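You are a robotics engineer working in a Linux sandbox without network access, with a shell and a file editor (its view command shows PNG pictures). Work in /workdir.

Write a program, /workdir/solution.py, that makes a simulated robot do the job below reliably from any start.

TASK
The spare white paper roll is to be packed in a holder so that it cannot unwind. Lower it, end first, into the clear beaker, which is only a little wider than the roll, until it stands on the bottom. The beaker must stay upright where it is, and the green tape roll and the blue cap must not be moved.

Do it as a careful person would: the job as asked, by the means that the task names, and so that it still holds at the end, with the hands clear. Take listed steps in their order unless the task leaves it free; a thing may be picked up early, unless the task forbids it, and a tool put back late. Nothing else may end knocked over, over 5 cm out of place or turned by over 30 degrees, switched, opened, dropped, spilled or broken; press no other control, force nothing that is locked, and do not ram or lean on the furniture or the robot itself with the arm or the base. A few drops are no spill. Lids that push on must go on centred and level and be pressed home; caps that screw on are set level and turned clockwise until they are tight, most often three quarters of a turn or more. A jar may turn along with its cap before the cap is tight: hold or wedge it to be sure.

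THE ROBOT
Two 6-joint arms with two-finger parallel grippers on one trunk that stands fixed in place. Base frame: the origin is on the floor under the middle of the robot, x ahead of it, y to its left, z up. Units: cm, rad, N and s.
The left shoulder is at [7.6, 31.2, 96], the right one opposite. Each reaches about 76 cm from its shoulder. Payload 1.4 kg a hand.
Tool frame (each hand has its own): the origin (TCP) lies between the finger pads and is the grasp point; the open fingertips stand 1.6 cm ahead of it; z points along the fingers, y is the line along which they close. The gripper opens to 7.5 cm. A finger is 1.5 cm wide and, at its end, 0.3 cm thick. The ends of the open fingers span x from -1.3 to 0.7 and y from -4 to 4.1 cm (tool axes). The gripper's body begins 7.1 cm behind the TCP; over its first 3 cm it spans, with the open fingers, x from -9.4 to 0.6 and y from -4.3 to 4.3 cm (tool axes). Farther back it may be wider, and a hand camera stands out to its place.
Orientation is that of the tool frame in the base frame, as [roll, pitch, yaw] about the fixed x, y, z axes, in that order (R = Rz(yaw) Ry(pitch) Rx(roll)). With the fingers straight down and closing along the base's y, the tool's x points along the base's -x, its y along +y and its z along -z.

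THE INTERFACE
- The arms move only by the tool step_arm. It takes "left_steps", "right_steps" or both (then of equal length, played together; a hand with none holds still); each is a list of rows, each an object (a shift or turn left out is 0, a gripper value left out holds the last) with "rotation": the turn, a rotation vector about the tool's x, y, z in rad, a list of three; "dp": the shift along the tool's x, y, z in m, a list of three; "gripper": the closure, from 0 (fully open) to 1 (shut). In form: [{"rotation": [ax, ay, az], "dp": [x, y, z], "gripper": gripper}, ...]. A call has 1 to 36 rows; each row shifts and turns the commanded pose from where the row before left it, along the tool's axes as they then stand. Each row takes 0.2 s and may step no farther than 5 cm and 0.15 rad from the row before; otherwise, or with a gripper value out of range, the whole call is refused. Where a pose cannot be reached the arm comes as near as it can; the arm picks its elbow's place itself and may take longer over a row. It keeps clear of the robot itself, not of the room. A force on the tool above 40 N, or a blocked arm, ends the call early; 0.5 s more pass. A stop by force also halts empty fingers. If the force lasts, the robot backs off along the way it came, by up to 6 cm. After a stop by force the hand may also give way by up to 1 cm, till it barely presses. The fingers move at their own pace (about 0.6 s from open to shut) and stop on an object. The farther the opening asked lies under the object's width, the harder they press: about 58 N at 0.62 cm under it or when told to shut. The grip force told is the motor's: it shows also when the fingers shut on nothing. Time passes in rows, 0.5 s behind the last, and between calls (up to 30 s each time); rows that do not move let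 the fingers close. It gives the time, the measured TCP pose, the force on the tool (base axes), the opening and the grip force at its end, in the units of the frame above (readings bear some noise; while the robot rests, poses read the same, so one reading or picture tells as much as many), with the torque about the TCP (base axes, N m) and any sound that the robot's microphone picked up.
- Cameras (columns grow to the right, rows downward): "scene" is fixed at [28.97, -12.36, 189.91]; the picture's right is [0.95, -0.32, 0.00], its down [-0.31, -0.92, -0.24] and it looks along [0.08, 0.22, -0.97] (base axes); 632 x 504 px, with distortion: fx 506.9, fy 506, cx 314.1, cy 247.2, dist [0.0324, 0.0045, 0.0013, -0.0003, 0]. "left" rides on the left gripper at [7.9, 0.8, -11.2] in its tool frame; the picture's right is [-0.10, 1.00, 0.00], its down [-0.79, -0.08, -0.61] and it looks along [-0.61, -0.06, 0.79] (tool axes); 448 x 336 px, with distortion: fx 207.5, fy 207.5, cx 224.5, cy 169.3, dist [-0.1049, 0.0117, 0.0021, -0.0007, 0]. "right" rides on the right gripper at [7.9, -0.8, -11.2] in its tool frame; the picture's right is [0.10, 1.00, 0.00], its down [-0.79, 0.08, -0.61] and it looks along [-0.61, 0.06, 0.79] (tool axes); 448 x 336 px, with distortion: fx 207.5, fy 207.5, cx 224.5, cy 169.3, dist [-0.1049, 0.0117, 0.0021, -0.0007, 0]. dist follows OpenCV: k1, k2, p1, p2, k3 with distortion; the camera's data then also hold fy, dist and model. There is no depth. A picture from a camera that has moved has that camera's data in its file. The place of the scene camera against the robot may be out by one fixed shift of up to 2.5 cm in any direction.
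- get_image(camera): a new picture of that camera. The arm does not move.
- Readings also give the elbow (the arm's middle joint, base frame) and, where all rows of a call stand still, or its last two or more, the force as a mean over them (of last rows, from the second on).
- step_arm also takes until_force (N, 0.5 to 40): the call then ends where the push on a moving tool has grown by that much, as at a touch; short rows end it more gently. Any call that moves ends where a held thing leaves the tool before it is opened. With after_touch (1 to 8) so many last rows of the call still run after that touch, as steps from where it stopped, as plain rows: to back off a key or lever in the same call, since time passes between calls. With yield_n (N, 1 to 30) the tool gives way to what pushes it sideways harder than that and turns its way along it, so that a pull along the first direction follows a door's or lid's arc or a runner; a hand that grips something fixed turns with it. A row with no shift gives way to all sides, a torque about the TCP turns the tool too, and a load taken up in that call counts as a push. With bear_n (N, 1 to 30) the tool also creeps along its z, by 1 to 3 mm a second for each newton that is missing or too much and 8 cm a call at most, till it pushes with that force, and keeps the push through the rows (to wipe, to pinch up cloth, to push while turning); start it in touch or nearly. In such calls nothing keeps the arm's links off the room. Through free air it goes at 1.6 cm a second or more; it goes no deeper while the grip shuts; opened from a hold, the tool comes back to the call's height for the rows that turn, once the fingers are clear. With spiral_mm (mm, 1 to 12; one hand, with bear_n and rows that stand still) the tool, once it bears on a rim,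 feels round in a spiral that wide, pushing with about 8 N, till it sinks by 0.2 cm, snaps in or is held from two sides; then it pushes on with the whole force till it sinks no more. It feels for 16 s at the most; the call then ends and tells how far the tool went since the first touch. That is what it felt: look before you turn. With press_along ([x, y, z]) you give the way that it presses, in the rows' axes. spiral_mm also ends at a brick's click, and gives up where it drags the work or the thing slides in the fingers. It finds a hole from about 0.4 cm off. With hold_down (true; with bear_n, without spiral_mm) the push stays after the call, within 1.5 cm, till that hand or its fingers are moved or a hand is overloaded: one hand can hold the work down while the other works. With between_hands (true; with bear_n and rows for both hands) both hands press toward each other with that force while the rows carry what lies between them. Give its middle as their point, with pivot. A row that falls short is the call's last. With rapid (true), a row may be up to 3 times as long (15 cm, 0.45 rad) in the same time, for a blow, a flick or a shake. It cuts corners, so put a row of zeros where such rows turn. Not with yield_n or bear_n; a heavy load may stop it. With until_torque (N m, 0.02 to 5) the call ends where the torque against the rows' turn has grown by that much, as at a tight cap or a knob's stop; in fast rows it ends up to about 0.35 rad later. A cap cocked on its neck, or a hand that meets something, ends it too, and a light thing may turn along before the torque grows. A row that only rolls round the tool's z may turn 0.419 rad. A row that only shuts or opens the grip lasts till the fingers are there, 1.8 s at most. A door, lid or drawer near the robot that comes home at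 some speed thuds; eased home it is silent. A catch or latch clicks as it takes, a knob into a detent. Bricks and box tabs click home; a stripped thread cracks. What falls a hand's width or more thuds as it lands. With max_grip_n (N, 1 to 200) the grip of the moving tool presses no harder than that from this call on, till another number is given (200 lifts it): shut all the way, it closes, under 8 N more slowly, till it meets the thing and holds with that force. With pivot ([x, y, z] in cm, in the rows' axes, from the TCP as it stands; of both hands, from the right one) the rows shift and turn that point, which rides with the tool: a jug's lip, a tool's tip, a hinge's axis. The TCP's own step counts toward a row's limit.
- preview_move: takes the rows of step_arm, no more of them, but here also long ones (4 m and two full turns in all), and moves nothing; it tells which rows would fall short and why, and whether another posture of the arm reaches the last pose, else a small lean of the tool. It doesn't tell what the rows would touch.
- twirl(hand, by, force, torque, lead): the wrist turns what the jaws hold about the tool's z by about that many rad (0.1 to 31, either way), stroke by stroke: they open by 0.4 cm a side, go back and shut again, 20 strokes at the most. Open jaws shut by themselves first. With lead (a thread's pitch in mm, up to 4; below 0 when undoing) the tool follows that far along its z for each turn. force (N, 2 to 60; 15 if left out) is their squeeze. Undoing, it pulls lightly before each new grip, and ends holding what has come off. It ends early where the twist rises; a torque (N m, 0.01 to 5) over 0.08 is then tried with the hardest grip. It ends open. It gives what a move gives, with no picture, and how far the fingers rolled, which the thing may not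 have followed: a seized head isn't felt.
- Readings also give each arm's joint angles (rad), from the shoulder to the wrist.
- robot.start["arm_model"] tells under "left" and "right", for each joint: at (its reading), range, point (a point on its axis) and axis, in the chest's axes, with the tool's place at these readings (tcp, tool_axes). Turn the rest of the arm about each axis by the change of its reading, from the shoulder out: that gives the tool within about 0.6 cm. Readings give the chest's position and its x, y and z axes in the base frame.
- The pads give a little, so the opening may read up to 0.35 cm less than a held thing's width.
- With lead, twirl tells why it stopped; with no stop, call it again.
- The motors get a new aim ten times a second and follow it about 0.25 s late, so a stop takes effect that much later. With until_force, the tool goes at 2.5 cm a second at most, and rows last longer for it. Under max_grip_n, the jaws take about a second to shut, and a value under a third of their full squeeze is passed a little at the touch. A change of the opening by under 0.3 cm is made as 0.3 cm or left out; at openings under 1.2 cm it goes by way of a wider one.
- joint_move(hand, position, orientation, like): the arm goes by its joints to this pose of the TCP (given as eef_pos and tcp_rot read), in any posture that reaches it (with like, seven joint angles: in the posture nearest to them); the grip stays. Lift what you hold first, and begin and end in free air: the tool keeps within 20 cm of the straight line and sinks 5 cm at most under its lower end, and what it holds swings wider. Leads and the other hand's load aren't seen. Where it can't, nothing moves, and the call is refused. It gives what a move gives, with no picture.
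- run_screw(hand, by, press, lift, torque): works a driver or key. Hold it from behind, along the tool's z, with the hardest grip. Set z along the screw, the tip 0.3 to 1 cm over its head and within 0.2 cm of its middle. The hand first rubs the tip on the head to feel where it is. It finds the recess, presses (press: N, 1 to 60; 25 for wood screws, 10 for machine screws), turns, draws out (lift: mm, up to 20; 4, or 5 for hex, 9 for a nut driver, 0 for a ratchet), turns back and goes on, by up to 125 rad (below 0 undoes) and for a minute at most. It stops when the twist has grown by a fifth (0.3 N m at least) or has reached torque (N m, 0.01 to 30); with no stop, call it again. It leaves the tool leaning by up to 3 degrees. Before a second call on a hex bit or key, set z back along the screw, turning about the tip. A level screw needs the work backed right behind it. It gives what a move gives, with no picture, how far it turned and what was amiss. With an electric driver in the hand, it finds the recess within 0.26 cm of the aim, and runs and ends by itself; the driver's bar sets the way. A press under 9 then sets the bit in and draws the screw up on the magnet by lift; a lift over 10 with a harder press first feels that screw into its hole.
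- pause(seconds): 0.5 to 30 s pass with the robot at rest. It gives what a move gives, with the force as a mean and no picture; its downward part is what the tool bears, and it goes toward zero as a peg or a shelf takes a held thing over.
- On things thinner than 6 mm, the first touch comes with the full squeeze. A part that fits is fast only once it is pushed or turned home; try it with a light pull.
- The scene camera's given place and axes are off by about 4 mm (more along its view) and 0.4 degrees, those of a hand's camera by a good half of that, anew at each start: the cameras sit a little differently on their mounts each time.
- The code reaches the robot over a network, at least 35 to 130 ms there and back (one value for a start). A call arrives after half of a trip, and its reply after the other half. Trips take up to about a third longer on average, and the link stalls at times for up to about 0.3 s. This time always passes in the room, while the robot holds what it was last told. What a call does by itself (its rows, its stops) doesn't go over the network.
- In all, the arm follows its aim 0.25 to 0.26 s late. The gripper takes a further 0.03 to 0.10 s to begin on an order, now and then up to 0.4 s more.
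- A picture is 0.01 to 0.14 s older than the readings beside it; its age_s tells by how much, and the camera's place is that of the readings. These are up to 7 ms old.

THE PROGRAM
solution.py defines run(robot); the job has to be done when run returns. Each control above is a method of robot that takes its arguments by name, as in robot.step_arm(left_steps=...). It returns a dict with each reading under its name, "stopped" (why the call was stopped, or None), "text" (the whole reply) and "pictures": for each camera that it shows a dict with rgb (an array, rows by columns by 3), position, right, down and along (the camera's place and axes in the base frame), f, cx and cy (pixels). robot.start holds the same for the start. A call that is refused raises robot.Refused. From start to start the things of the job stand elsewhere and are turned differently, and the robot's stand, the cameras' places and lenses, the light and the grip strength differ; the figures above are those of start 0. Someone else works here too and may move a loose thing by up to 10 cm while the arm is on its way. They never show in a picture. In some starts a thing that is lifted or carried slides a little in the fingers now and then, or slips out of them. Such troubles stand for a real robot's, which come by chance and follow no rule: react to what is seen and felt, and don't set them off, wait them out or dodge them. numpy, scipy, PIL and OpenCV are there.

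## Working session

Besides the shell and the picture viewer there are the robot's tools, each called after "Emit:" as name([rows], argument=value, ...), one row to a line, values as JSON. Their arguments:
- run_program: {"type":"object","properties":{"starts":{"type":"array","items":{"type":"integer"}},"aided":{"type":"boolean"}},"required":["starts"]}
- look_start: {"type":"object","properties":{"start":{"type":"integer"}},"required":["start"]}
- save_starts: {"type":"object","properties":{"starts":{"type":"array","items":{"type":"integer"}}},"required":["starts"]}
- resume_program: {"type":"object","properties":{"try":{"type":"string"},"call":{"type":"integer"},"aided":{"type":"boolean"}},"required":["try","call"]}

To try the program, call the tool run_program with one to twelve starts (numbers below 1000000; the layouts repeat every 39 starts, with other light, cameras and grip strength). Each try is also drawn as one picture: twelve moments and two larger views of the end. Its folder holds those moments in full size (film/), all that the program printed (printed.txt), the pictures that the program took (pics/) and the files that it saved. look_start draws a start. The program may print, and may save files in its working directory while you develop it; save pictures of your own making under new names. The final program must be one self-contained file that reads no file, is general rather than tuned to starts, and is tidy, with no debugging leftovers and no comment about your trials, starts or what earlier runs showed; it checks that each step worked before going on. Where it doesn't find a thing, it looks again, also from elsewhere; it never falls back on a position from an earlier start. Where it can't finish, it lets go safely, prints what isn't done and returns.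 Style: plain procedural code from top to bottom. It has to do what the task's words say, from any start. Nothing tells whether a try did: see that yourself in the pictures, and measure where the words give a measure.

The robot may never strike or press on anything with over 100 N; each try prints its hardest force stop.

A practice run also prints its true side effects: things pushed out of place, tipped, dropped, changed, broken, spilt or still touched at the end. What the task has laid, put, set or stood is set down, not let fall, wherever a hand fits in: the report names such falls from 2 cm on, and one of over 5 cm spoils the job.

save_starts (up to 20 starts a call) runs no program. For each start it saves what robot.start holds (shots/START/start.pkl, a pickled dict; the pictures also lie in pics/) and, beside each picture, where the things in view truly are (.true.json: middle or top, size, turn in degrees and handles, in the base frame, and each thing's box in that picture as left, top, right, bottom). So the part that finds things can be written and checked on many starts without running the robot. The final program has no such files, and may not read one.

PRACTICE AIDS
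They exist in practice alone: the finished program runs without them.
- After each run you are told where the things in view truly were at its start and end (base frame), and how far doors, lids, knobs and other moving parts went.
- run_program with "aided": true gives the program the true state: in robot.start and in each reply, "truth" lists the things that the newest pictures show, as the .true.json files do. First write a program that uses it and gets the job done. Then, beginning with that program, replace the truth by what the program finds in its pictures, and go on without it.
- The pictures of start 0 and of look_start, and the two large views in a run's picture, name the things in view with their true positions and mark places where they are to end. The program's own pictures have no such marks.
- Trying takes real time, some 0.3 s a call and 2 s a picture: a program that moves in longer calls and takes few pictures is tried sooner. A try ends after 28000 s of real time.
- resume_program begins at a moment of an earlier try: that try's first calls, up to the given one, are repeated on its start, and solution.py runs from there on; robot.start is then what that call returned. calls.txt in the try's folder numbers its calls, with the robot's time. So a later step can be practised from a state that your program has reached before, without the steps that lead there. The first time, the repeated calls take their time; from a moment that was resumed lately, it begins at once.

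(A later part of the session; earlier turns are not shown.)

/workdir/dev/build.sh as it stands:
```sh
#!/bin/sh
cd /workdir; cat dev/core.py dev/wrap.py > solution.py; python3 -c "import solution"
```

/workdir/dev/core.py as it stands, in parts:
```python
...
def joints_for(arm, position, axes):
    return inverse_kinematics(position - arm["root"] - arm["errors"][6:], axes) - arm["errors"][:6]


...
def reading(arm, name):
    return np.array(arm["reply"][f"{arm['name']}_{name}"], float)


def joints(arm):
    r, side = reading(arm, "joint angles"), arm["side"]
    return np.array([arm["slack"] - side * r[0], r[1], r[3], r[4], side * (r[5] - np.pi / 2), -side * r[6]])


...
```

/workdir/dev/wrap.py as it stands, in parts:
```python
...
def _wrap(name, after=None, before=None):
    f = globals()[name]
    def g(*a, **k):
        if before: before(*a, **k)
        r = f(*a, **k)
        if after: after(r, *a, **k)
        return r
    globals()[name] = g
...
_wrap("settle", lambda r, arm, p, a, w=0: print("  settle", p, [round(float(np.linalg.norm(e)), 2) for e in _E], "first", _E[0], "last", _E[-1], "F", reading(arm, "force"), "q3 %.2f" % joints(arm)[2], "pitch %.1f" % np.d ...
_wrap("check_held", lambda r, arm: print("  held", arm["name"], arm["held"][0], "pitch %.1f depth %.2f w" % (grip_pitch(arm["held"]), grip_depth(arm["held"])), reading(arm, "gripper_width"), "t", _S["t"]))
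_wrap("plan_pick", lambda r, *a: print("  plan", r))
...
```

```bash
cd /workdir; python3 - <<'E'
s=open('dev/wrap.py').read()
s=s.replace("""_wrap("check_held",""","""_settle = settle
def settle(arm, p, a, w):
    try: return _settle(arm, p, a, w)
    except RuntimeError:
        print("  FAILED settle", p, np.array(_E).round(2).tolist(), "F", reading(arm, "force"), "q", joints(arm), "goal", joints_for(arm, p, a), "aim", arm["aim"], "sag", arm["sag"] * 1000); raise
_wrap("check_held",""")
open('dev/wrap.py','w').write(s)
E
for r in runs/01[34]*; do echo -n "$r: "; grep -E "held|!! stopped|== (pick|hand_over|lower)" $r/out.txt | sed -E 's/.*held (l|r)[a-z]* .*pitch ([-0-9.]+) depth ([-0-9.]+).*/\1\3/; s/.*stopped.*/LOST/; s/== (p|h|l).*/|\1/' | tr '\n' ' '; echo; done
python3 - <<'E'
import pickle,numpy as np
for s in (1,27,8,9):
    L=pickle.load(open(f'/workdir/runs/014_start{s}/log.pkl','rb'))
    print(s,[ (e['truth']['lab beaker']['centre'][:2]) for e in L[-4:] if 'lab beaker' in e['truth']],L[0]['truth']['lab beaker']['centre'])
E
```

```text
runs/013_start1: 
runs/013_start12: |p l2.55 l2.57 |h l2.56 r1.02 r1.02 |l r1.06 
runs/013_start4: |p l1.55 l1.06 |l l1.06 
runs/013_start5: |p l2.63 l2.63 |h l2.66 r1.48 r1.48 |l r1.48 
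runs/014_start0: |p l1.48 l1.49 |l l1.50 
runs/014_start1: |p |p |p l2.22 l2.17 |h l2.15 r1.30 r1.31 |l r1.40 
runs/014_start10: |p l1.71 l1.71 |l l1.72 
runs/014_start14: |p l2.65 l2.68 |h l2.67 r1.01 r1.01 |l r1.01 
runs/014_start20: |p l2.61 l2.61 |h l2.65 r1.18 r1.18 |l 
runs/014_start27: |p l1.51 LOST LOST |p l1.43 l1.36 |l l0.80 
runs/014_start28: |p l2.55 l2.57 |h l2.54 r1.06 r1.06 |l r1.05 
runs/014_start3: |p l2.55 l2.53 |h l2.55 r1.21 r1.14 |l r1.12 
runs/014_start6: |p l2.61 l2.61 |h l2.61 r1.46 r1.43 |l r1.45 
runs/014_start7: |p l1.40 LOST LOST |p l1.81 l1.77 |h l1.72 r1.41 r1.35 |l r0.85 
runs/014_start8: |p l1.45 l1.31 |l l1.35 
runs/014_start9: |p l2.85 l2.89 |h l2.88 r1.30 r1.32 |l r1.26 
1 [[69.1, -7.9], [69.1, -7.9], [69.1, -7.9], [69.4, -8.2]] [69.1, -7.9, 94.7]
27 [[61.5, 1.7], [61.5, 1.7], [61.5, 1.7], [61.5, 1.2]] [61.5, 1.7, 94.7]
8 [[49.3, 2.9], [49.3, 2.9], [49.3, 2.9], [49.7, 2.5]] [49.3, 2.9, 94.7]
9 [[64.7, 1.8], [64.7, 1.8], [64.7, 1.8], [65.0, 2.0]] [64.7, 1.8, 94.7]
```

View /workdir/runs/014_start20/film.png

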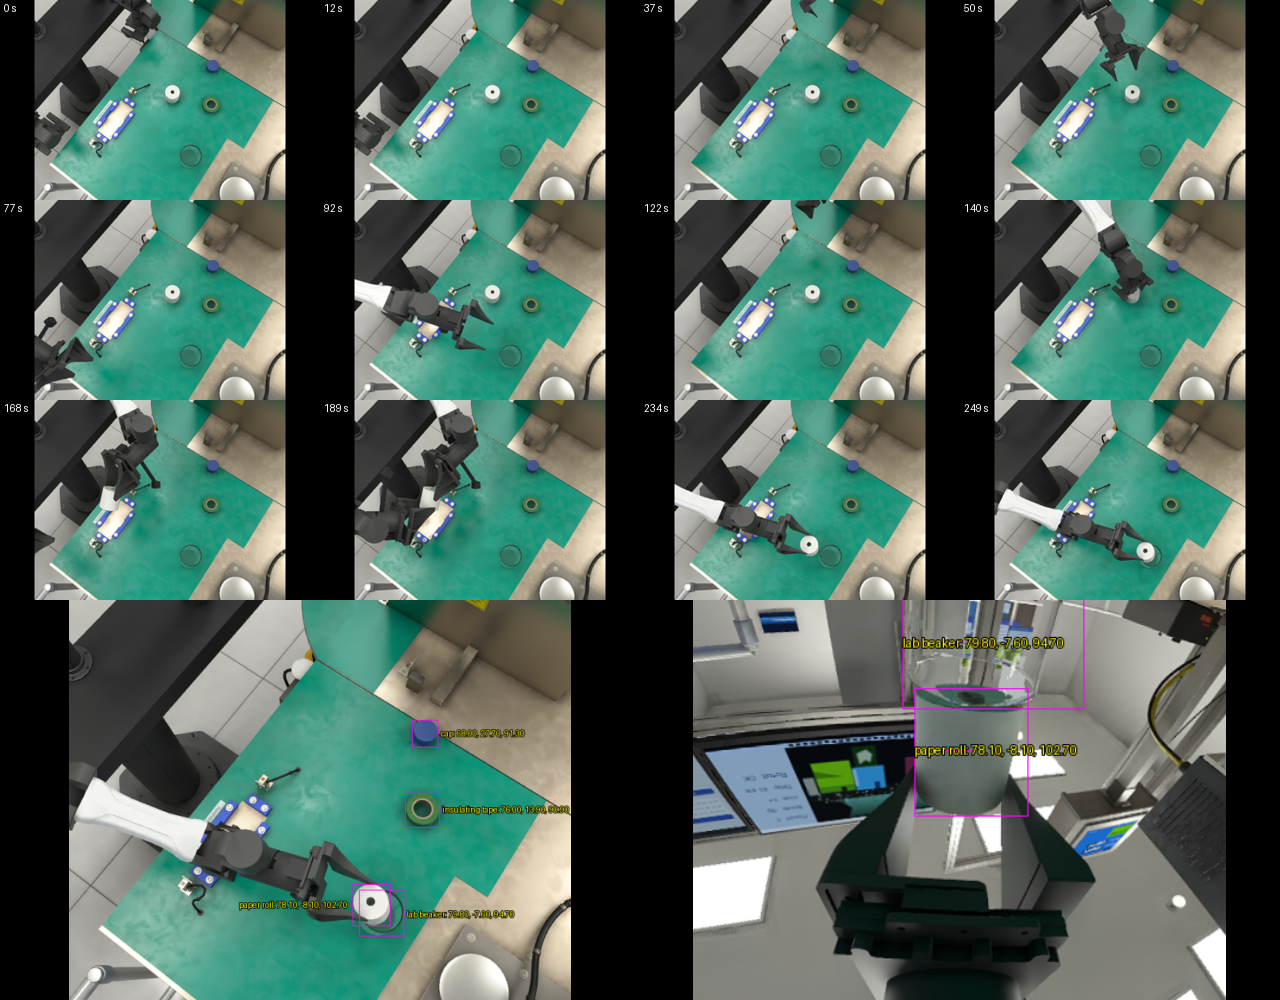

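```bash
cd /workdir; ls; ls dev runs | head -120; cat dev/build.sh; wc dev/core.py dev/wrap.py
```

```text
dev
pics
runs
shots
solution.py
start0
dev:
b.png
build.sh
core.py
core_v1.py
crops.py
e1.py
e2.py
e3.py
e4.py
e5.py
e6.py
e7.py
f1.py
f2.py
f3.py
f4.py
geo.py
ho.py
j1.py
k2.py
k3.py
k4.py
kin.py
lib.py
m.png
m2.png
mont.py
r.png
rep.sh
show.py
t_hand.py
t_scene.py
t_view.py
vis.py
wrap.py
wrap_v1.py

runs:
003_start14
004_start27
005_start27
005_start3
006_start3
007_start27
008_start0
008_start27
009_start0
009_start8
010_start0
010_start27
011_start1
011_start12
011_start2
011_start3
011_start4
011_start5
012_start2
012_start27
012_start5
013_start1
013_start12
013_start4
013_start5
014_start0
014_start1
014_start10
014_start14
014_start20
014_start27
014_start28
014_start3
014_start6
014_start7
014_start8
014_start9
#!/bin/sh
cd /workdir; cat dev/core.py dev/wrap.py > solution.py; python3 -c "import solution"
  662  3899 30037 dev/core.py
   80   616  5375 dev/wrap.py
  742  4515 35412 total
```

```bash
cd /workdir; sed -n 1,420p dev/core.py
```

```text
"""Lower the paper roll, end first, into the beaker.

Lengths are in cm, the hand's pitch (below level) in degrees, joint angles in rad.
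"""
import cv2
import numpy as np
from scipy.optimize import least_squares
from scipy.spatial.transform import Rotation

UP = np.array([0.0, 0.0, 1.0])

# The things of the job.
BENCH_Z = 90.0
ROLL_R, ROLL_H = 2.75, 5.7
RIM_R, WALL_R, RIM_Z, FLOOR_Z = 3.42, 3.45, BENCH_Z + 9.5, BENCH_Z + 0.4

# The arm: link lengths, joint limits and the angle by which friction holds each joint back.
UPPER_ARM, FOREARM, WRIST, ELBOW_STRAIGHT = 26.4, 25.22, 7.4, 0.2402
WRIST_TO_TCP = np.array([4.4, 0.0, 16.63])
LOWEST = np.array([-2.0, -1.53, 0.3, -1.53, -1.53, -2.05])
HIGHEST = np.array([2.0, 2.05, 3.05, 1.53, 1.53, 2.05])
FRICTION = np.array([5, 11, 5.5, 5, 4, 5]) / 1000
CLOSE_ENOUGH = np.array([1.5, 1.2, 2, 3, 5, 8]) / 1000
SWING_PLAY = 0.0027
# How far the true joint angles and the arm's root tend to lie from what is read.
ERROR_SPREAD = np.array([0.01, 0.015, 0.025, 0.07, 0.06, 0.06, 3, 2, 1])

# The hand, in the tool frame: the fingertips' corner, an open finger's outline, and balls round its parts.
TIP = np.array([0.55, 0.0, 1.6])
FINGER_EDGES = [[(0.55, 4.13, 1.4), (0.83, 4.34, -1.2), (1.02, 4.85, -3.0), (1.18, 5.33, -4.6)],
                [(-0.94, 3.75, 1.2), (-3.2, 3.75, -2.0)]]
HAND_BALLS = np.array([(0, y * s, z, r) for s in (-1, 1) for y, z, r in
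                       ((3.9, 1, 0.8), (4.2, -2, 1.3), (4.8, -5.5, 1.6), (2, -8, 1.5))]
                      + [(5, 0, -14, 2), (-4.4, 0, -19, 4), (8.3, 0, -12, 2.2)])

LAST_DROP = 4.6
CLEAR_Z = RIM_Z + 3
BLURS = (2.2, 1.2, 0.6)


def unit(v):
    return v / np.linalg.norm(v, axis=-1, keepdims=True)


def turn(axis, degrees):
    return Rotation.from_rotvec(axis * np.radians(degrees)).as_matrix()


def basis(axis, forward):
    """Columns: forward (made square to the axis), left and the axis."""
    left = unit(np.cross(axis, forward))
    return np.column_stack([np.cross(left, axis), left, axis])


# ---------------------------------------------------------------- pictures

def make_view(picture):
    rgb = picture["rgb"].astype(np.float32)
    return {"images": {blur: cv2.GaussianBlur(rgb, (0, 0), blur) for blur in BLURS},
            "clear": np.ones(rgb.shape[:2], np.float32),
            "position": np.array(picture["position"], float),
            "axes": np.array([picture["right"], picture["down"], picture["along"]], float),
            "focal": np.array([picture["f"], picture.get("fy", picture["f"])]),
            "centre": np.array([picture["cx"], picture["cy"]]),
            "dist": [float(k) for k in picture.get("dist", np.zeros(5))]}


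def project(view, points):
    p = ((points - view["position"]) @ view["axes"].T).astype(np.float32)
    depth = np.maximum(p[..., 2], 0.1)
    x, y = np.clip(p[..., 0] / depth, -3, 3), np.clip(p[..., 1] / depth, -3, 3)
    k1, k2, p1, p2, k3 = view["dist"]
    r2 = x * x + y * y
    k = 1 + r2 * (k1 + r2 * (k2 + r2 * k3))
    u = x * k + 2 * p1 * x * y + p2 * (r2 + 2 * x * x)
    v = y * k + p1 * (r2 + 2 * y * y) + 2 * p2 * x * y
    return (np.stack([u, v], -1) * view["focal"] + view["centre"]).astype(np.float32)


def colours(view, blur, pixels):
    return cv2.remap(view["images"][blur], pixels, None, cv2.INTER_LINEAR, borderMode=cv2.BORDER_REPLICATE)


def across(view, blur, lines, reach):
    """The colours on and to either side of each piece of the lines, and whether that piece is in sight."""
    pixels = project(view, lines)
    middle, along = (pixels[:, 1:] + pixels[:, :-1]) / 2, pixels[:, 1:] - pixels[:, :-1]
    normal = along[..., ::-1] * np.float32([reach, -reach]) / (np.linalg.norm(along, axis=-1, keepdims=True) + 1e-6)
    seen = cv2.remap(view["clear"], middle, None, cv2.INTER_LINEAR)
    return [colours(view, blur, spot) for spot in (middle - normal, middle, middle + normal)], seen


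def strength(contrast):
    return np.log1p(np.maximum(contrast, 0) / 8)


def difference(a, b):
    return np.sqrt(((a - b) ** 2).mean(-1))


def edge(view, blur, lines):
    """How well each line runs along an edge of the picture."""
    (a, _, b), seen = across(view, blur, lines, blur + 0.3)
    return (strength(difference(a, b)) * seen).mean(1)


def facing_camera(view, centres, axes):
    """Directions toward and across the line of sight, square to each axis, and the camera's rise and distance."""
    to_camera = view["position"] - centres
    rise = (to_camera * axes).sum(-1, keepdims=True)
    flat = to_camera - rise * axes + 1e-6
    return unit(flat), np.cross(axes, unit(flat)), rise, np.linalg.norm(flat, axis=-1, keepdims=True)


def ring(centres, near, side, radius, angles):
    angles = angles[..., None]
    return centres[:, None] + radius * (np.cos(angles) * near[:, None] + np.sin(angles) * side[:, None])


def roll_score(view, blur, centres, axes):
    """How much the picture looks like the roll at each of these poses."""
    near, side, rise, away = facing_camera(view, centres, axes)
    axes = np.where(rise < 0, -axes, axes)
    top, foot = centres + axes * ROLL_H / 2, centres - axes * ROLL_H / 2
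    half, t = np.arccos(np.minimum(ROLL_R / away, 0.999)), np.linspace(-1, 1, 17)
    top_near, foot_near = (ring(end, near, side, ROLL_R, half * t) for end in (top, foot))
    top_far = ring(top, near, side, ROLL_R, np.pi + (np.pi - half) * t)
    s = np.linspace(0, 1, 17)[:, None]
    sides = [top_near[:, k, None] * s + foot_near[:, k, None] * (1 - s) for k in (0, -1)]
    facing = np.sin(np.arctan2(np.abs(rise) - ROLL_H / 2, away))[:, 0]
    face, wall = np.clip(facing / 0.1, 0, 1), np.clip((1 - facing ** 2) / 0.3, 0.1, 1)
    outline = (edge(view, blur, top_near) + face * edge(view, blur, top_far) + edge(view, blur, foot_near)
               + wall * sum(edge(view, blur, line) for line in sides)) / (2 + face + 2 * wall)

    # Its wall is plain and pale.
    s = np.linspace(0.15, 0.85, 7)[:, None, None]
    grid = top_near[:, None, 3:-3:2] * s + foot_near[:, None, 3:-3:2] * (1 - s)
    c = colours(view, blur, project(view, grid.reshape(len(centres), -1, 3))).reshape(grid.shape)
    rough = strength(difference(2 * c[:, 1:-1], c[:, 2:] + c[:, :-2]) - 6).mean((1, 2))
    tint = (1 - c.min(-1) / (c.max(-1) + 10)).mean((1, 2))

    # Its end is white round a dark core.
    angles = np.linspace(0, 2 * np.pi, 10, endpoint=False)[None]
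    paper = colours(view, blur, project(view, ring(top, near, side, 1.8, angles))).min((1, 2))
    core = colours(view, blur, project(view, top[:, None])).mean((1, 2))
    hole = np.clip(1 - core / (paper + 10), 0, 0.6) * np.clip(facing / 0.4, 0, 1)
    return outline + 1.5 * hole - wall * (0.6 * rough + 2 * np.maximum(tint - 0.35, 0))


def beaker_score(view, blur, centres, axes):
    """How much the picture looks like the beaker with its rim, a dark line, at each of these poses."""
    near, side, rise, away = facing_camera(view, centres, axes)
    rim = ring(centres, near, side, RIM_R, np.linspace(-np.pi, np.pi, 49)[None])
    (a, on, b), seen = across(view, blur, rim, 1.2 + 1.3 * blur)
    dark = np.minimum(a.mean(-1), b.mean(-1)) - on.mean(-1)
    line = strength(dark) + 0.5 * strength(np.minimum(difference(a, on), difference(b, on)))
    ends = ring(centres, near, side, WALL_R, np.arccos(np.minimum(WALL_R / away, 0.999)) * [-1, 1])
    down = np.linspace(0.8, 8.5, 17)[:, None] * axes[:, None]
    wall = np.clip((0.7 - np.sin(np.arctan2(rise, away))[:, 0] ** 2) / 0.4, 0, 1)
    return ((line * seen + 0.5 * (1 - seen)).mean(1)
            + 0.25 * wall * sum(edge(view, blur, ends[:, k, None] - down) for k in (0, 1)))


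def best_fit(score, spread, tries):
    """The numbers within about +-spread that score best, found on ever sharper pictures, and their score."""
    rng = np.random.default_rng(0)
    spread = np.array(spread, float)

    def rated(blur, x):
        return score(blur, x) - 0.05 * ((x / spread) ** 2).sum(1) - (np.abs(x) > 1.3 * spread).any(1)

    x = rng.uniform(-1, 1, (tries, len(spread))) * spread
    for blur, size, rounds in zip(BLURS, (200, 120, 60), (12, 18, 25)):
        s = np.concatenate([rated(blur, part) for part in np.array_split(x, len(x) // 2000 + 1)])
        keep = np.argsort(-s)[:size]
        x, s = x[keep], s[keep]
        for _ in range(rounds):
            lead = np.argsort(-s)[rng.integers(size // 3, size=size)]
            a, b = rng.integers(size, size=(2, size))
            trial = (x + rng.uniform(0, 0.8, (size, 1)) * (x[lead] - x) + rng.uniform(0.1, 0.7, (size, 1)) * (x[a] - x[b])
                     + rng.normal(0, 0.004 * blur, x.shape) * spread)
            t = rated(blur, trial)
            x[t > s], s[t > s] = trial[t > s], t[t > s]
    return x[s.argmax()], s.max()


def fit_pose(score, view, centre, axis, shift, lean, tries=5000):
    """The centre, axis and score of the best fit near the given pose."""
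    leans = basis(axis, view["axes"][0] + 0.01).T[:2]

    def poses(x):
        return centre + x[:, :3], unit(axis + x[:, 3:] @ leans)

    spread = [*np.broadcast_to(shift, 3), *np.broadcast_to(lean, 2)]
    x, best = best_fit(lambda blur, x: score(view, blur, *poses(x)), spread, tries)
    centres, axes = poses(x[None])
    return centres[0], axes[0], best


def scan_bench(score, view, z, step):
    """The centre, axis and score of the best upright fit anywhere on the bench."""
    x, y = np.meshgrid(np.arange(35, 95, step), np.arange(-40, 56, step))
    spots = np.column_stack([x.ravel(), y.ravel(), np.full(x.size, z)])
    s = np.concatenate([score(view, BLURS[1], part, np.tile(UP, (len(part), 1)))
                        for part in np.array_split(spots, len(spots) // 2000 + 1)])
    fits = []
    for _ in range(4):
        spot = spots[s.argmax()]
        s[np.linalg.norm(spots - spot, axis=1) < 4] = -np.inf
        fits.append(fit_pose(score, view, spot, UP, [0.8, 0.8, 0.01], 0.001, 400))
    return max(fits, key=lambda fit: fit[2])


def hide_roll(view, centre, axis):
    """Take what the roll covers out of sight."""
    forward, left, _ = basis(axis, view["axes"][0]).T
    ends = centre + np.outer([-0.5, 0.5], axis * ROLL_H)
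    points = ring(ends, forward[None], left[None], ROLL_R, np.linspace(0, 2 * np.pi, 40)[None])
    cv2.fillConvexPoly(view["clear"], cv2.convexHull(project(view, points).reshape(-1, 2).round().astype(np.int32)), 0)
    view["clear"] = cv2.erode(view["clear"], np.ones((5, 5)))


# ---------------------------------------------------------------- the arm

def forward_kinematics(q):
    """The tool's position, from the arm's root, and its axes."""
    fore, hand = q[1] + q[2] - ELBOW_STRAIGHT, q[1] + q[2] + q[3]
    out = 2 + UPPER_ARM * np.sin(q[1]) + FOREARM * np.sin(fore) + WRIST * np.sin(hand)
    up = UPPER_ARM * np.cos(q[1]) + FOREARM * np.cos(fore) + WRIST * np.cos(hand)
    axes = (Rotation.from_euler("ZY", [q[0], hand]) * Rotation.from_euler("XZ", [-q[4], q[5]])).as_matrix()
    return [out * np.cos(q[0]), out * np.sin(q[0]), up] + axes @ WRIST_TO_TCP, axes


def inverse_kinematics(position, axes):
    """The joint angles for such a pose; out of reach, the elbow comes out straight."""
    wrist = position - axes @ WRIST_TO_TCP
    swing = np.arctan2(wrist[1], wrist[0])
    local = Rotation.from_euler("z", -swing).as_matrix() @ axes
    hand = np.pi / 2 + np.arctan2(-local[2, 2], local[0, 2])
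    under = np.array([np.cos(hand), 0, -np.sin(hand)])
    out, up = np.hypot(wrist[0], wrist[1]) - 2 - WRIST * np.sin(hand), wrist[2] - WRIST * np.cos(hand)
    bend = np.arccos(np.clip((out ** 2 + up ** 2 - UPPER_ARM ** 2 - FOREARM ** 2) / (2 * UPPER_ARM * FOREARM), -1, 1))
    shoulder = np.arctan2(out, up) - np.arctan2(FOREARM * np.sin(bend), UPPER_ARM + FOREARM * np.cos(bend))
    elbow = bend + ELBOW_STRAIGHT
    return np.array([swing, shoulder, elbow, hand - shoulder - elbow, np.arcsin(np.clip(local[1, 2], -1, 1)),
                     np.arctan2(-under @ local[:, 1], under @ local[:, 0])])


def pose_at(arm, q):
    """The tool's true pose at these joint readings."""
    position, axes = forward_kinematics(q + arm["errors"][:6])
    return arm["root"] + arm["errors"][6:] + position, axes


def joints_for(arm, position, axes):
    return inverse_kinematics(position - arm["root"] - arm["errors"][6:], axes) - arm["errors"][:6]


def joint_room(arm, position, axes):
    q = joints_for(arm, position, axes)
    return min((q - LOWEST).min(), (HIGHEST - q).min())


def reachable(arm, position, axes):
    return joint_room(arm, position, axes) > 0.08


def outward(arm, point):
    return unit((point - arm["root"] - arm["errors"][6:]) * [1, 1, 0])


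def reading(arm, name):
    return np.array(arm["reply"][f"{arm['name']}_{name}"], float)


def joints(arm):
    r, side = reading(arm, "joint angles"), arm["side"]
    return np.array([arm["slack"] - side * r[0], r[1], r[3], r[4], side * (r[5] - np.pi / 2), -side * r[6]])


def tool_pose(arm):
    return pose_at(arm, joints(arm))


def to_tool(arm, centre, axis):
    position, axes = tool_pose(arm)
    return axes.T @ (centre - position), axes.T @ axis


def from_tool(arm, centre, axis):
    position, axes = tool_pose(arm)
    return position + axes @ centre, axes @ axis


def lowest_point(arm, position, axes):
    """The height of the lowest part of the hand or of the roll in it."""
    balls = np.vstack([HAND_BALLS, [*arm["held"][0], 3.5]]) if arm["held"] else HAND_BALLS
    return position[2] + (balls[:, :3] @ axes[2] - balls[:, 3]).min()


def play(arm, rows):
    for first in range(0, len(rows), 36):
        before = joints(arm)[0]
        arm["reply"] = arm["robot"].step_arm(**{arm["name"] + "_steps": rows[first:first + 36]})
        arm["slack"] = np.clip(arm["slack"] + before - joints(arm)[0], -SWING_PLAY, SWING_PLAY)
        if arm["reply"]["stopped"]:
            arm["aim"] = joints(arm)
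            raise RuntimeError(f"the {arm['name']} arm was stopped: {arm['reply']['stopped']}")


def move_joints(arm, goal):
    """Go smoothly to these joint angles, aiming past them by the present sag and by each joint's friction."""
    way = np.sign(goal - joints(arm)) * (np.abs(goal - joints(arm)) > CLOSE_ENOUGH)
    aim = np.clip(np.where(way, goal + arm["sag"] + way * FRICTION, arm["aim"]), LOWEST, HIGHEST)
    change = aim - arm["aim"]
    size = np.abs(change) @ [42, 36, 26, 18, 18, 18]
    t = np.linspace(0, 1, 3 + int(max(np.sqrt(size), 0.6 * size)))
    path = [forward_kinematics(arm["aim"] + change * share) for share in t * t * (3 - 2 * t)]
    rows = [{"dp": (a.T @ (q - p) / 100).tolist(), "rotation": Rotation.from_matrix(a.T @ b).as_rotvec().tolist()}
            for (p, a), (q, b) in zip(path, path[1:])]
    arm["aim"] = aim
    play(arm, rows)
    missed = aim - way * FRICTION - arm["sag"] - joints(arm)
    # A nearly straight elbow hardly moves the tool, so its misses say nothing about the sag.
    missed -= np.clip((0.9 - goal[2]) / 0.3, 0, 1) * missed[2] * np.array([0, -0.49, 1, -0.51, 0, 0])
    arm["sag"] = np.clip(arm["sag"] + 0.6 * np.abs(way) * missed, -0.06, 0.06)


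def move(arm, position, axes):
    move_joints(arm, joints_for(arm, position, axes))


def travel(arm, position, axes):
    """Go a long way, keeping well over the things on the bench."""
    middle = (joints(arm) + joints_for(arm, position, axes)) / 2
    while lowest_point(arm, *pose_at(arm, middle)) < CLEAR_Z + 3:
        middle[1] -= 0.02
    move_joints(arm, middle)
    move(arm, position, axes)


def settle(arm, position, axes, within):
    for _ in range(5):
        move(arm, position, axes)
        missed = np.abs(tool_pose(arm)[0] - position) - within
        if missed.max() < 0:
            return
    if missed.max() > 0.3:
        raise RuntimeError(f"the {arm['name']} hand doesn't get to its place")


def rise_clear(arm):
    """Raise the arm at its shoulder until the hand and its load are over the things on the bench."""
    q = joints(arm)
    while lowest_point(arm, *pose_at(arm, q)) < CLEAR_Z:
        q[1] -= 0.01
    move_joints(arm, q)


def set_opening(arm, width):
    play(arm, [{"gripper": float(np.clip(1 - width / 7.5, 0, 1))}, {}])


def hand_axes(axis, forward, pitch):
    """The tool's axes when it points forward, pitched down from the plane square to the axis."""
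    return basis(axis, forward) @ turn(np.array([0.0, 1.0, 0.0]), 90 + pitch)


def rest(arm):
    out = np.array([28, 10 * arm["side"], 0])
    travel(arm, arm["root"] + out + 18 * UP, hand_axes(UP, unit(out), 55))


def wake(robot, name, side):
    """Raise an arm clear of the bench and return what is known about it."""
    arm = {"robot": robot, "name": name, "side": side, "root": np.array([6.0, 30.0 * side, 96.0]), "reply": robot.start,
           "errors": np.zeros(9), "sightings": [], "sag": np.zeros(6), "slack": 0.0, "held": None}
    position, axes = tool_pose(arm)
    view = make_view(robot.start["pictures"][name])
    arm["camera"] = axes.T @ (view["position"] - position), view["axes"] @ axes
    rise = max(100.5 - position[2], 0)
    count = int(rise / 2.5) + 1
    play(arm, [{"dp": (axes.T @ UP * rise / count / 100).tolist(), "gripper": 0}] * count)
    position, angles = reading(arm, "eef_pos"), reading(arm, "tcp_rot")
    arm["reply"] = robot.joint_move(hand=name, position=position.tolist(), orientation=angles.tolist())
    arm["aim"] = joints_for(arm, position, Rotation.from_euler("xyz", angles).as_matrix())
    move(arm, position * [1, 1, 0] + 113 * UP, hand_axes(UP, outward(arm, position), 60))
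    rest(arm)
    calibrate_camera(arm)
    return arm


# ---------------------------------------------------------------- looking

def scene_view(robot):
    return make_view(robot.get_image(camera="scene")["pictures"]["scene"])


def hand_view(arm, picture=None):
    """A picture from the hand's camera, placed in the tool frame."""
    view = make_view(picture or arm["robot"].get_image(camera=arm["name"])["pictures"][arm["name"]])
    view["position"], view["axes"] = arm["camera"]
    return view


def calibrate_camera(arm):
    """Find where the camera sits on its mount from the outline of the open fingers."""
    views = [hand_view(arm, arm["robot"].start["pictures"][arm["name"]]), hand_view(arm)]
    lines = np.array([[np.interp(np.linspace(0, len(corners) - 1, 25), range(len(corners)), k) for k in np.transpose(corners)]
                      for corners in FINGER_EDGES]).transpose(0, 2, 1)
    lines = np.concatenate([lines, lines * [1, -1, 1]])
    shift, _ = best_fit(lambda blur, x: np.mean([edge(view, blur, line - x[:, None]) for view in views for line in lines], 0),
                        [0.7, 0.7, 0.7], 1000)
    arm["camera"] = arm["camera"][0] + shift, arm["camera"][1]


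def calibrate_arm(arm):
    """Find the arm's errors and the things' places that agree best with all that its camera has seen."""
    things = list({id(sighting[0]): sighting[0] for sighting in arm["sightings"]}.values())
```

```bash
cd /workdir; sed -n 420,900p dev/core.py
```

```text
    def misfit(x):
        arm["errors"], parts = x[:9], [x[:9] / ERROR_SPREAD, x[9:] / 0.5]
        for thing, shift in zip(things, x[9:].reshape(-1, 2)):
            thing["centre"] = thing["in_scene"] + [*shift, 0]
        for thing, q, centre, axis in arm["sightings"]:
            position, axes = pose_at(arm, q)
            off, ray = axes.T @ (thing["centre"] - position) - centre, centre - arm["camera"][0]
            distance, along = np.linalg.norm(ray), off @ unit(ray)
            parts += [np.arcsinh(part) for part in ((off - along * unit(ray)) / (0.06 + 0.003 * distance),
                                                    [along / (0.0006 * distance ** 2)], (axes @ axis)[:2] / 0.02)]
        return np.concatenate(parts)

    misfit(least_squares(misfit, np.concatenate([arm["errors"], np.zeros(2 * len(things))]), x_scale="jac").x)


def check_held(arm):
    """Measure how the roll lies in the fingers; return the view, with the roll hidden."""
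    if not 4.9 < reading(arm, "gripper_width") < 5.8:
        raise RuntimeError("the roll isn't in the fingers")
    view = hand_view(arm)
    centre, axis, score = fit_pose(roll_score, view, arm["held"][0] * [1, 0, 1], unit(arm["held"][1] * [1, 0, 1]),
                                   [1.2, 0.1, 1.2], [0.015, 0.15])
    if score < 0.6:
        raise RuntimeError("the roll can't be seen in the fingers")
    arm["held"] = centre, axis
    hide_roll(view, centre, axis)
    return view


def sight(arm, thing, shift, lean):
    """Find a thing with the hand's camera and return its pose; one that stands on the bench calibrates the arm."""
    view = check_held(arm) if arm["held"] else hand_view(arm)
    centre, axis, score = fit_pose(thing["score"], view, *to_tool(arm, thing["centre"], thing["axis"]), shift, lean, 8000)
    if score < thing["least"]:
        raise RuntimeError(f"the {thing['name']} isn't where it was expected")
    if thing["stands"]:
        arm["sightings"].append((thing, joints(arm), centre, axis))
        calibrate_arm(arm)
    else:
        thing["centre"], axis = from_tool(arm, centre, axis)
        thing["axis"] = unit(2 * thing["axis"] + axis)


def viewing_pose(arm, target, spin):
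    """The nearest pose, with the wrist turned by spin, whose camera sees the target from well above."""
    place, camera_axes = arm["camera"]
    ray = unit(np.array([-0.5 * np.sign(spin), -0.4, 1])) @ camera_axes
    for distance in range(20, 50, 2):
        for pitch in range(55, 0, -5):
            position = target
            for _ in range(4):
                axes = hand_axes(UP, outward(arm, position), pitch) @ turn(UP, spin)
                position = target - axes @ (place + distance * ray)
            if (joint_room(arm, position, axes) > 0.25 and lowest_point(arm, position, axes) > CLEAR_Z + 1
                    and 0.45 < -axes[2] @ ray < 0.8):
                return position, axes
    raise RuntimeError("there is no place to look from")


def survey(arm, thing):
    """Look at a thing from two sides, unless this arm has done so."""
    for spin in (70, -70)[sum(sighting[0] is thing for sighting in arm["sightings"]):]:
        travel(arm, *viewing_pose(arm, thing["centre"], spin))
        sight(arm, thing, *((2.5, 0.08) if arm["sightings"] else (5, 0.15)))


def find_things(robot):
    view = scene_view(robot)
    things = []
    for name, score, z, step, least in (("roll", roll_score, BENCH_Z + ROLL_H / 2, 0.7, 0.6), ("beaker", beaker_score, RIM_Z, 0.4, 0.6)):
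        centre = scan_bench(score, view, z, step)[0]
        things.append({"name": name, "score": score, "least": least, "in_scene": centre, "centre": centre, "axis": UP, "stands": True})
    return things


# ---------------------------------------------------------------- planning

def grip_pose(centre, axis, forward, pitch, depth):
    """The tool's pose with the fingertips this deep past the end of the roll that the axis points to."""
    axes = hand_axes(axis, forward, pitch)
    return centre + (ROLL_H / 2 - depth) * axis + 0.2 * basis(axis, forward)[:, 0] - axes @ TIP, axes


def grip_depth(held):
    return ROLL_H / 2 - (TIP - held[0]) @ held[1]


def grip_pitch(held):
    return np.degrees(np.arctan2(-held[1][2], -held[1][0]))


def dip(pitch):
    """How far the fingertips may go into the beaker before the fingers' lower edge meets its rim."""
    return np.interp(pitch, [-5, 6, 40], [-0.55, -0.1, 0.25])


def lowering_depth(pitch):
    return LAST_DROP - (RIM_Z - FLOOR_Z - ROLL_H) + dip(pitch)


def planned_hold(pitch):
    position, axes = grip_pose(np.zeros(3), UP, np.array([1.0, 0.0, 0.0]), pitch, lowering_depth(pitch))
    return -axes.T @ position, axes.T @ UP


def lowering_pose(arm, held, rim, height):
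    """The tool's pose with the roll's foot this high over the rim, tilted as little as the reach allows; or None."""
    forward = outward(arm, rim)
    sunk = max(-height, 0) / 2
    for tilt in np.arange(0, np.interp(height, [-4, 0], [5, 14]), 0.5):
        axis = turn(np.cross(UP, forward), -tilt) @ UP
        axes = basis(axis, forward) @ basis(held[1], UP).T
        position = rim + (height + sunk) * UP + (ROLL_H / 2 - sunk) * axis - axes @ held[0]
        if reachable(arm, position, axes):
            return position, axes
    return None


def can_lower(arm, held, rim, spare):
    """Whether the arm reaches the beaker with this much to spare, with the roll held upright like this."""
    axes = basis(UP, outward(arm, rim)) @ basis(held[1], UP).T
    return reachable(arm, rim + spare * outward(arm, rim) + ROLL_H / 2 * UP - axes @ held[0], axes)


def room_from_beaker(position, axes, rim):
    points = position + HAND_BALLS[:, :3] @ axes.T - rim
    beside, above = np.hypot(points[:, 0], points[:, 1]) - RIM_R - 0.4, points[:, 2]
    return (np.hypot(np.maximum(beside, 0), np.maximum(above, 0)) - HAND_BALLS[:, 3]).min()


def plan_pick(arm, roll, rim):
    """The direction, pitch and depth of the grip: one that serves the beaker too, else one for handing over."""
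    direct = [(pitch, lowering_depth(pitch)) for pitch in (42, 38) if can_lower(arm, planned_hold(pitch), rim, 1)]
    for room in (2.5, 1.0):
        for pitch, depth in direct + [(50, 2.5), (45, 2.5), (41, 2.2), (37, 1.7), (32, 1.5), (26, 1.3)]:
            for heading in (0, -15, 15, -30, 30, -45, 45, -60, 60):
                forward = turn(UP, heading) @ outward(arm, roll)
                position, axes = grip_pose(roll, UP, forward, pitch, depth)
                if all(reachable(arm, position + shift, axes) and room_from_beaker(position + shift, axes, rim) > room
                       for shift in (forward, 3 * UP - 3 * forward, 2 * UP)):
                    return (forward, pitch, depth), (pitch, depth) in direct
    raise RuntimeError("the roll can't be reached")


# ---------------------------------------------------------------- the steps

def close_in(arm, roll, forward, pitch, depth):
    """Bring the open fingers round the roll's end by sight and grip it."""
    for back, off, shift in ((3, depth + 2.5, 2.0), (0, depth + 1, 1.0)) + ((0, 0, 0.7),) * 4:
        position, axes = grip_pose(roll["centre"], roll["axis"], forward, pitch, depth)
        settle(arm, position + off * roll["axis"] - back * forward, axes, 0.12 + 0.1 * off)
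        sight(arm, roll, shift, 0.03 + 0.03 * shift)
        if np.linalg.norm(grip_pose(roll["centre"], roll["axis"], forward, pitch, depth)[0] - tool_pose(arm)[0]) < 0.22:
            break
    set_opening(arm, 6)
    set_opening(arm, 0)
    arm["held"] = to_tool(arm, roll["centre"], roll["axis"])
    check_held(arm)


def pick(arm, roll, forward, pitch, depth):
    position, axes = grip_pose(roll["centre"], UP, forward, pitch, depth)
    travel(arm, position + 9 * UP - 6 * forward, axes)
    close_in(arm, roll, forward, pitch, depth)
    rise_clear(arm)
    check_held(arm)


def hand_over(giver, taker, rim):
    """Pass the roll in the air; the other hand takes its free end, as flatly as the beaker's distance demands."""
    pitch = next((pitch for pitch in range(40, 2, -2) if can_lower(taker, planned_hold(pitch), rim, min(pitch / 12 - 0.6, 1.5))), 2)
    depth = lowering_depth(pitch)
    mirror = np.array([1, giver["side"], 1])
    centre, axis, forward = (mirror * v for v in ([53, -10, 117], unit(np.array([0.27, -0.82, -0.5])), [0.49, 0.57, -0.66]))
    axes = basis(-axis, -forward) @ basis(giver["held"][1], UP).T
    travel(giver, centre - axes @ giver["held"][0], axes)
    check_held(giver)
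    centre, axis = from_tool(giver, *giver["held"])
    roll = {"name": "roll", "score": roll_score, "least": 0.6, "centre": centre, "axis": -axis, "stands": False}
    position, axes = grip_pose(centre, -axis, forward, pitch, depth)
    standoff = position - 6 * axis - 7 * forward, axes
    travel(taker, *standoff)
    sight(taker, roll, 3, 0.12)
    close_in(taker, roll, forward, pitch, depth)
    set_opening(giver, 7.5)
    giver["held"] = None
    position, axes = tool_pose(giver)
    move(giver, position + 4 * axis - 3 * axes[:, 2], axes)
    move(giver, position + 6 * axis - 10 * axes[:, 2], axes)
    rest(giver)
    check_held(taker)


def lower_in(arm, beaker):
    """Lower the roll until the fingers are level with the rim, and let it go."""
    position, axes = lowering_pose(arm, arm["held"], beaker["centre"] - 1.0 * outward(arm, beaker["centre"]), 2.5)
    travel(arm, position + UP - 6 * outward(arm, position), axes)
    settle(arm, *(lowering_pose(arm, arm["held"], beaker["centre"], 1.3) or (position, axes)), 0.5)
    sight(arm, beaker, 0.8, 0.02)
    deepest = grip_depth(arm["held"]) - ROLL_H - dip(grip_pitch(arm["held"]))
    for height in (0.6, 0, -0.7, *np.linspace(-1.5, deepest + 0.5, 4), deepest):
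        pose = lowering_pose(arm, arm["held"], beaker["centre"], height)
        if pose is None:
            raise RuntimeError("the beaker is out of reach")
        settle(arm, *pose, [0.15, 0.15, 0.15 if height == deepest else 0.45])
    set_opening(arm, 5.95)
    arm["held"] = None
    set_opening(arm, 4.5)
    rise_clear(arm)
    set_opening(arm, 7.5)
    rest(arm)


def run(robot):
    arms = [wake(robot, "left", 1), wake(robot, "right", -1)]
    for _ in range(5):
        try:
            roll, beaker = find_things(robot)
            arm, other = arms
            survey(arm, roll)
            grip, direct = plan_pick(arm, roll["centre"], beaker["centre"])
            if not direct:
                rest(arm)
            survey(arm if direct else other, beaker)
            if not direct:
                rest(other)
            pick(arm, roll, *grip)
            if not direct:
                hand_over(arm, other, beaker["centre"])
                arm = other
            lower_in(arm, beaker)
            scene_view(robot)
            return
        except RuntimeError as trouble:
            print("TROUBLE", trouble)
            for arm in arms:
                if 4.9 < reading(arm, "gripper_width") < 5.8:
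                    return
                arm["held"] = None
                set_opening(arm, 7.5)
                rise_clear(arm)
                rest(arm)
```

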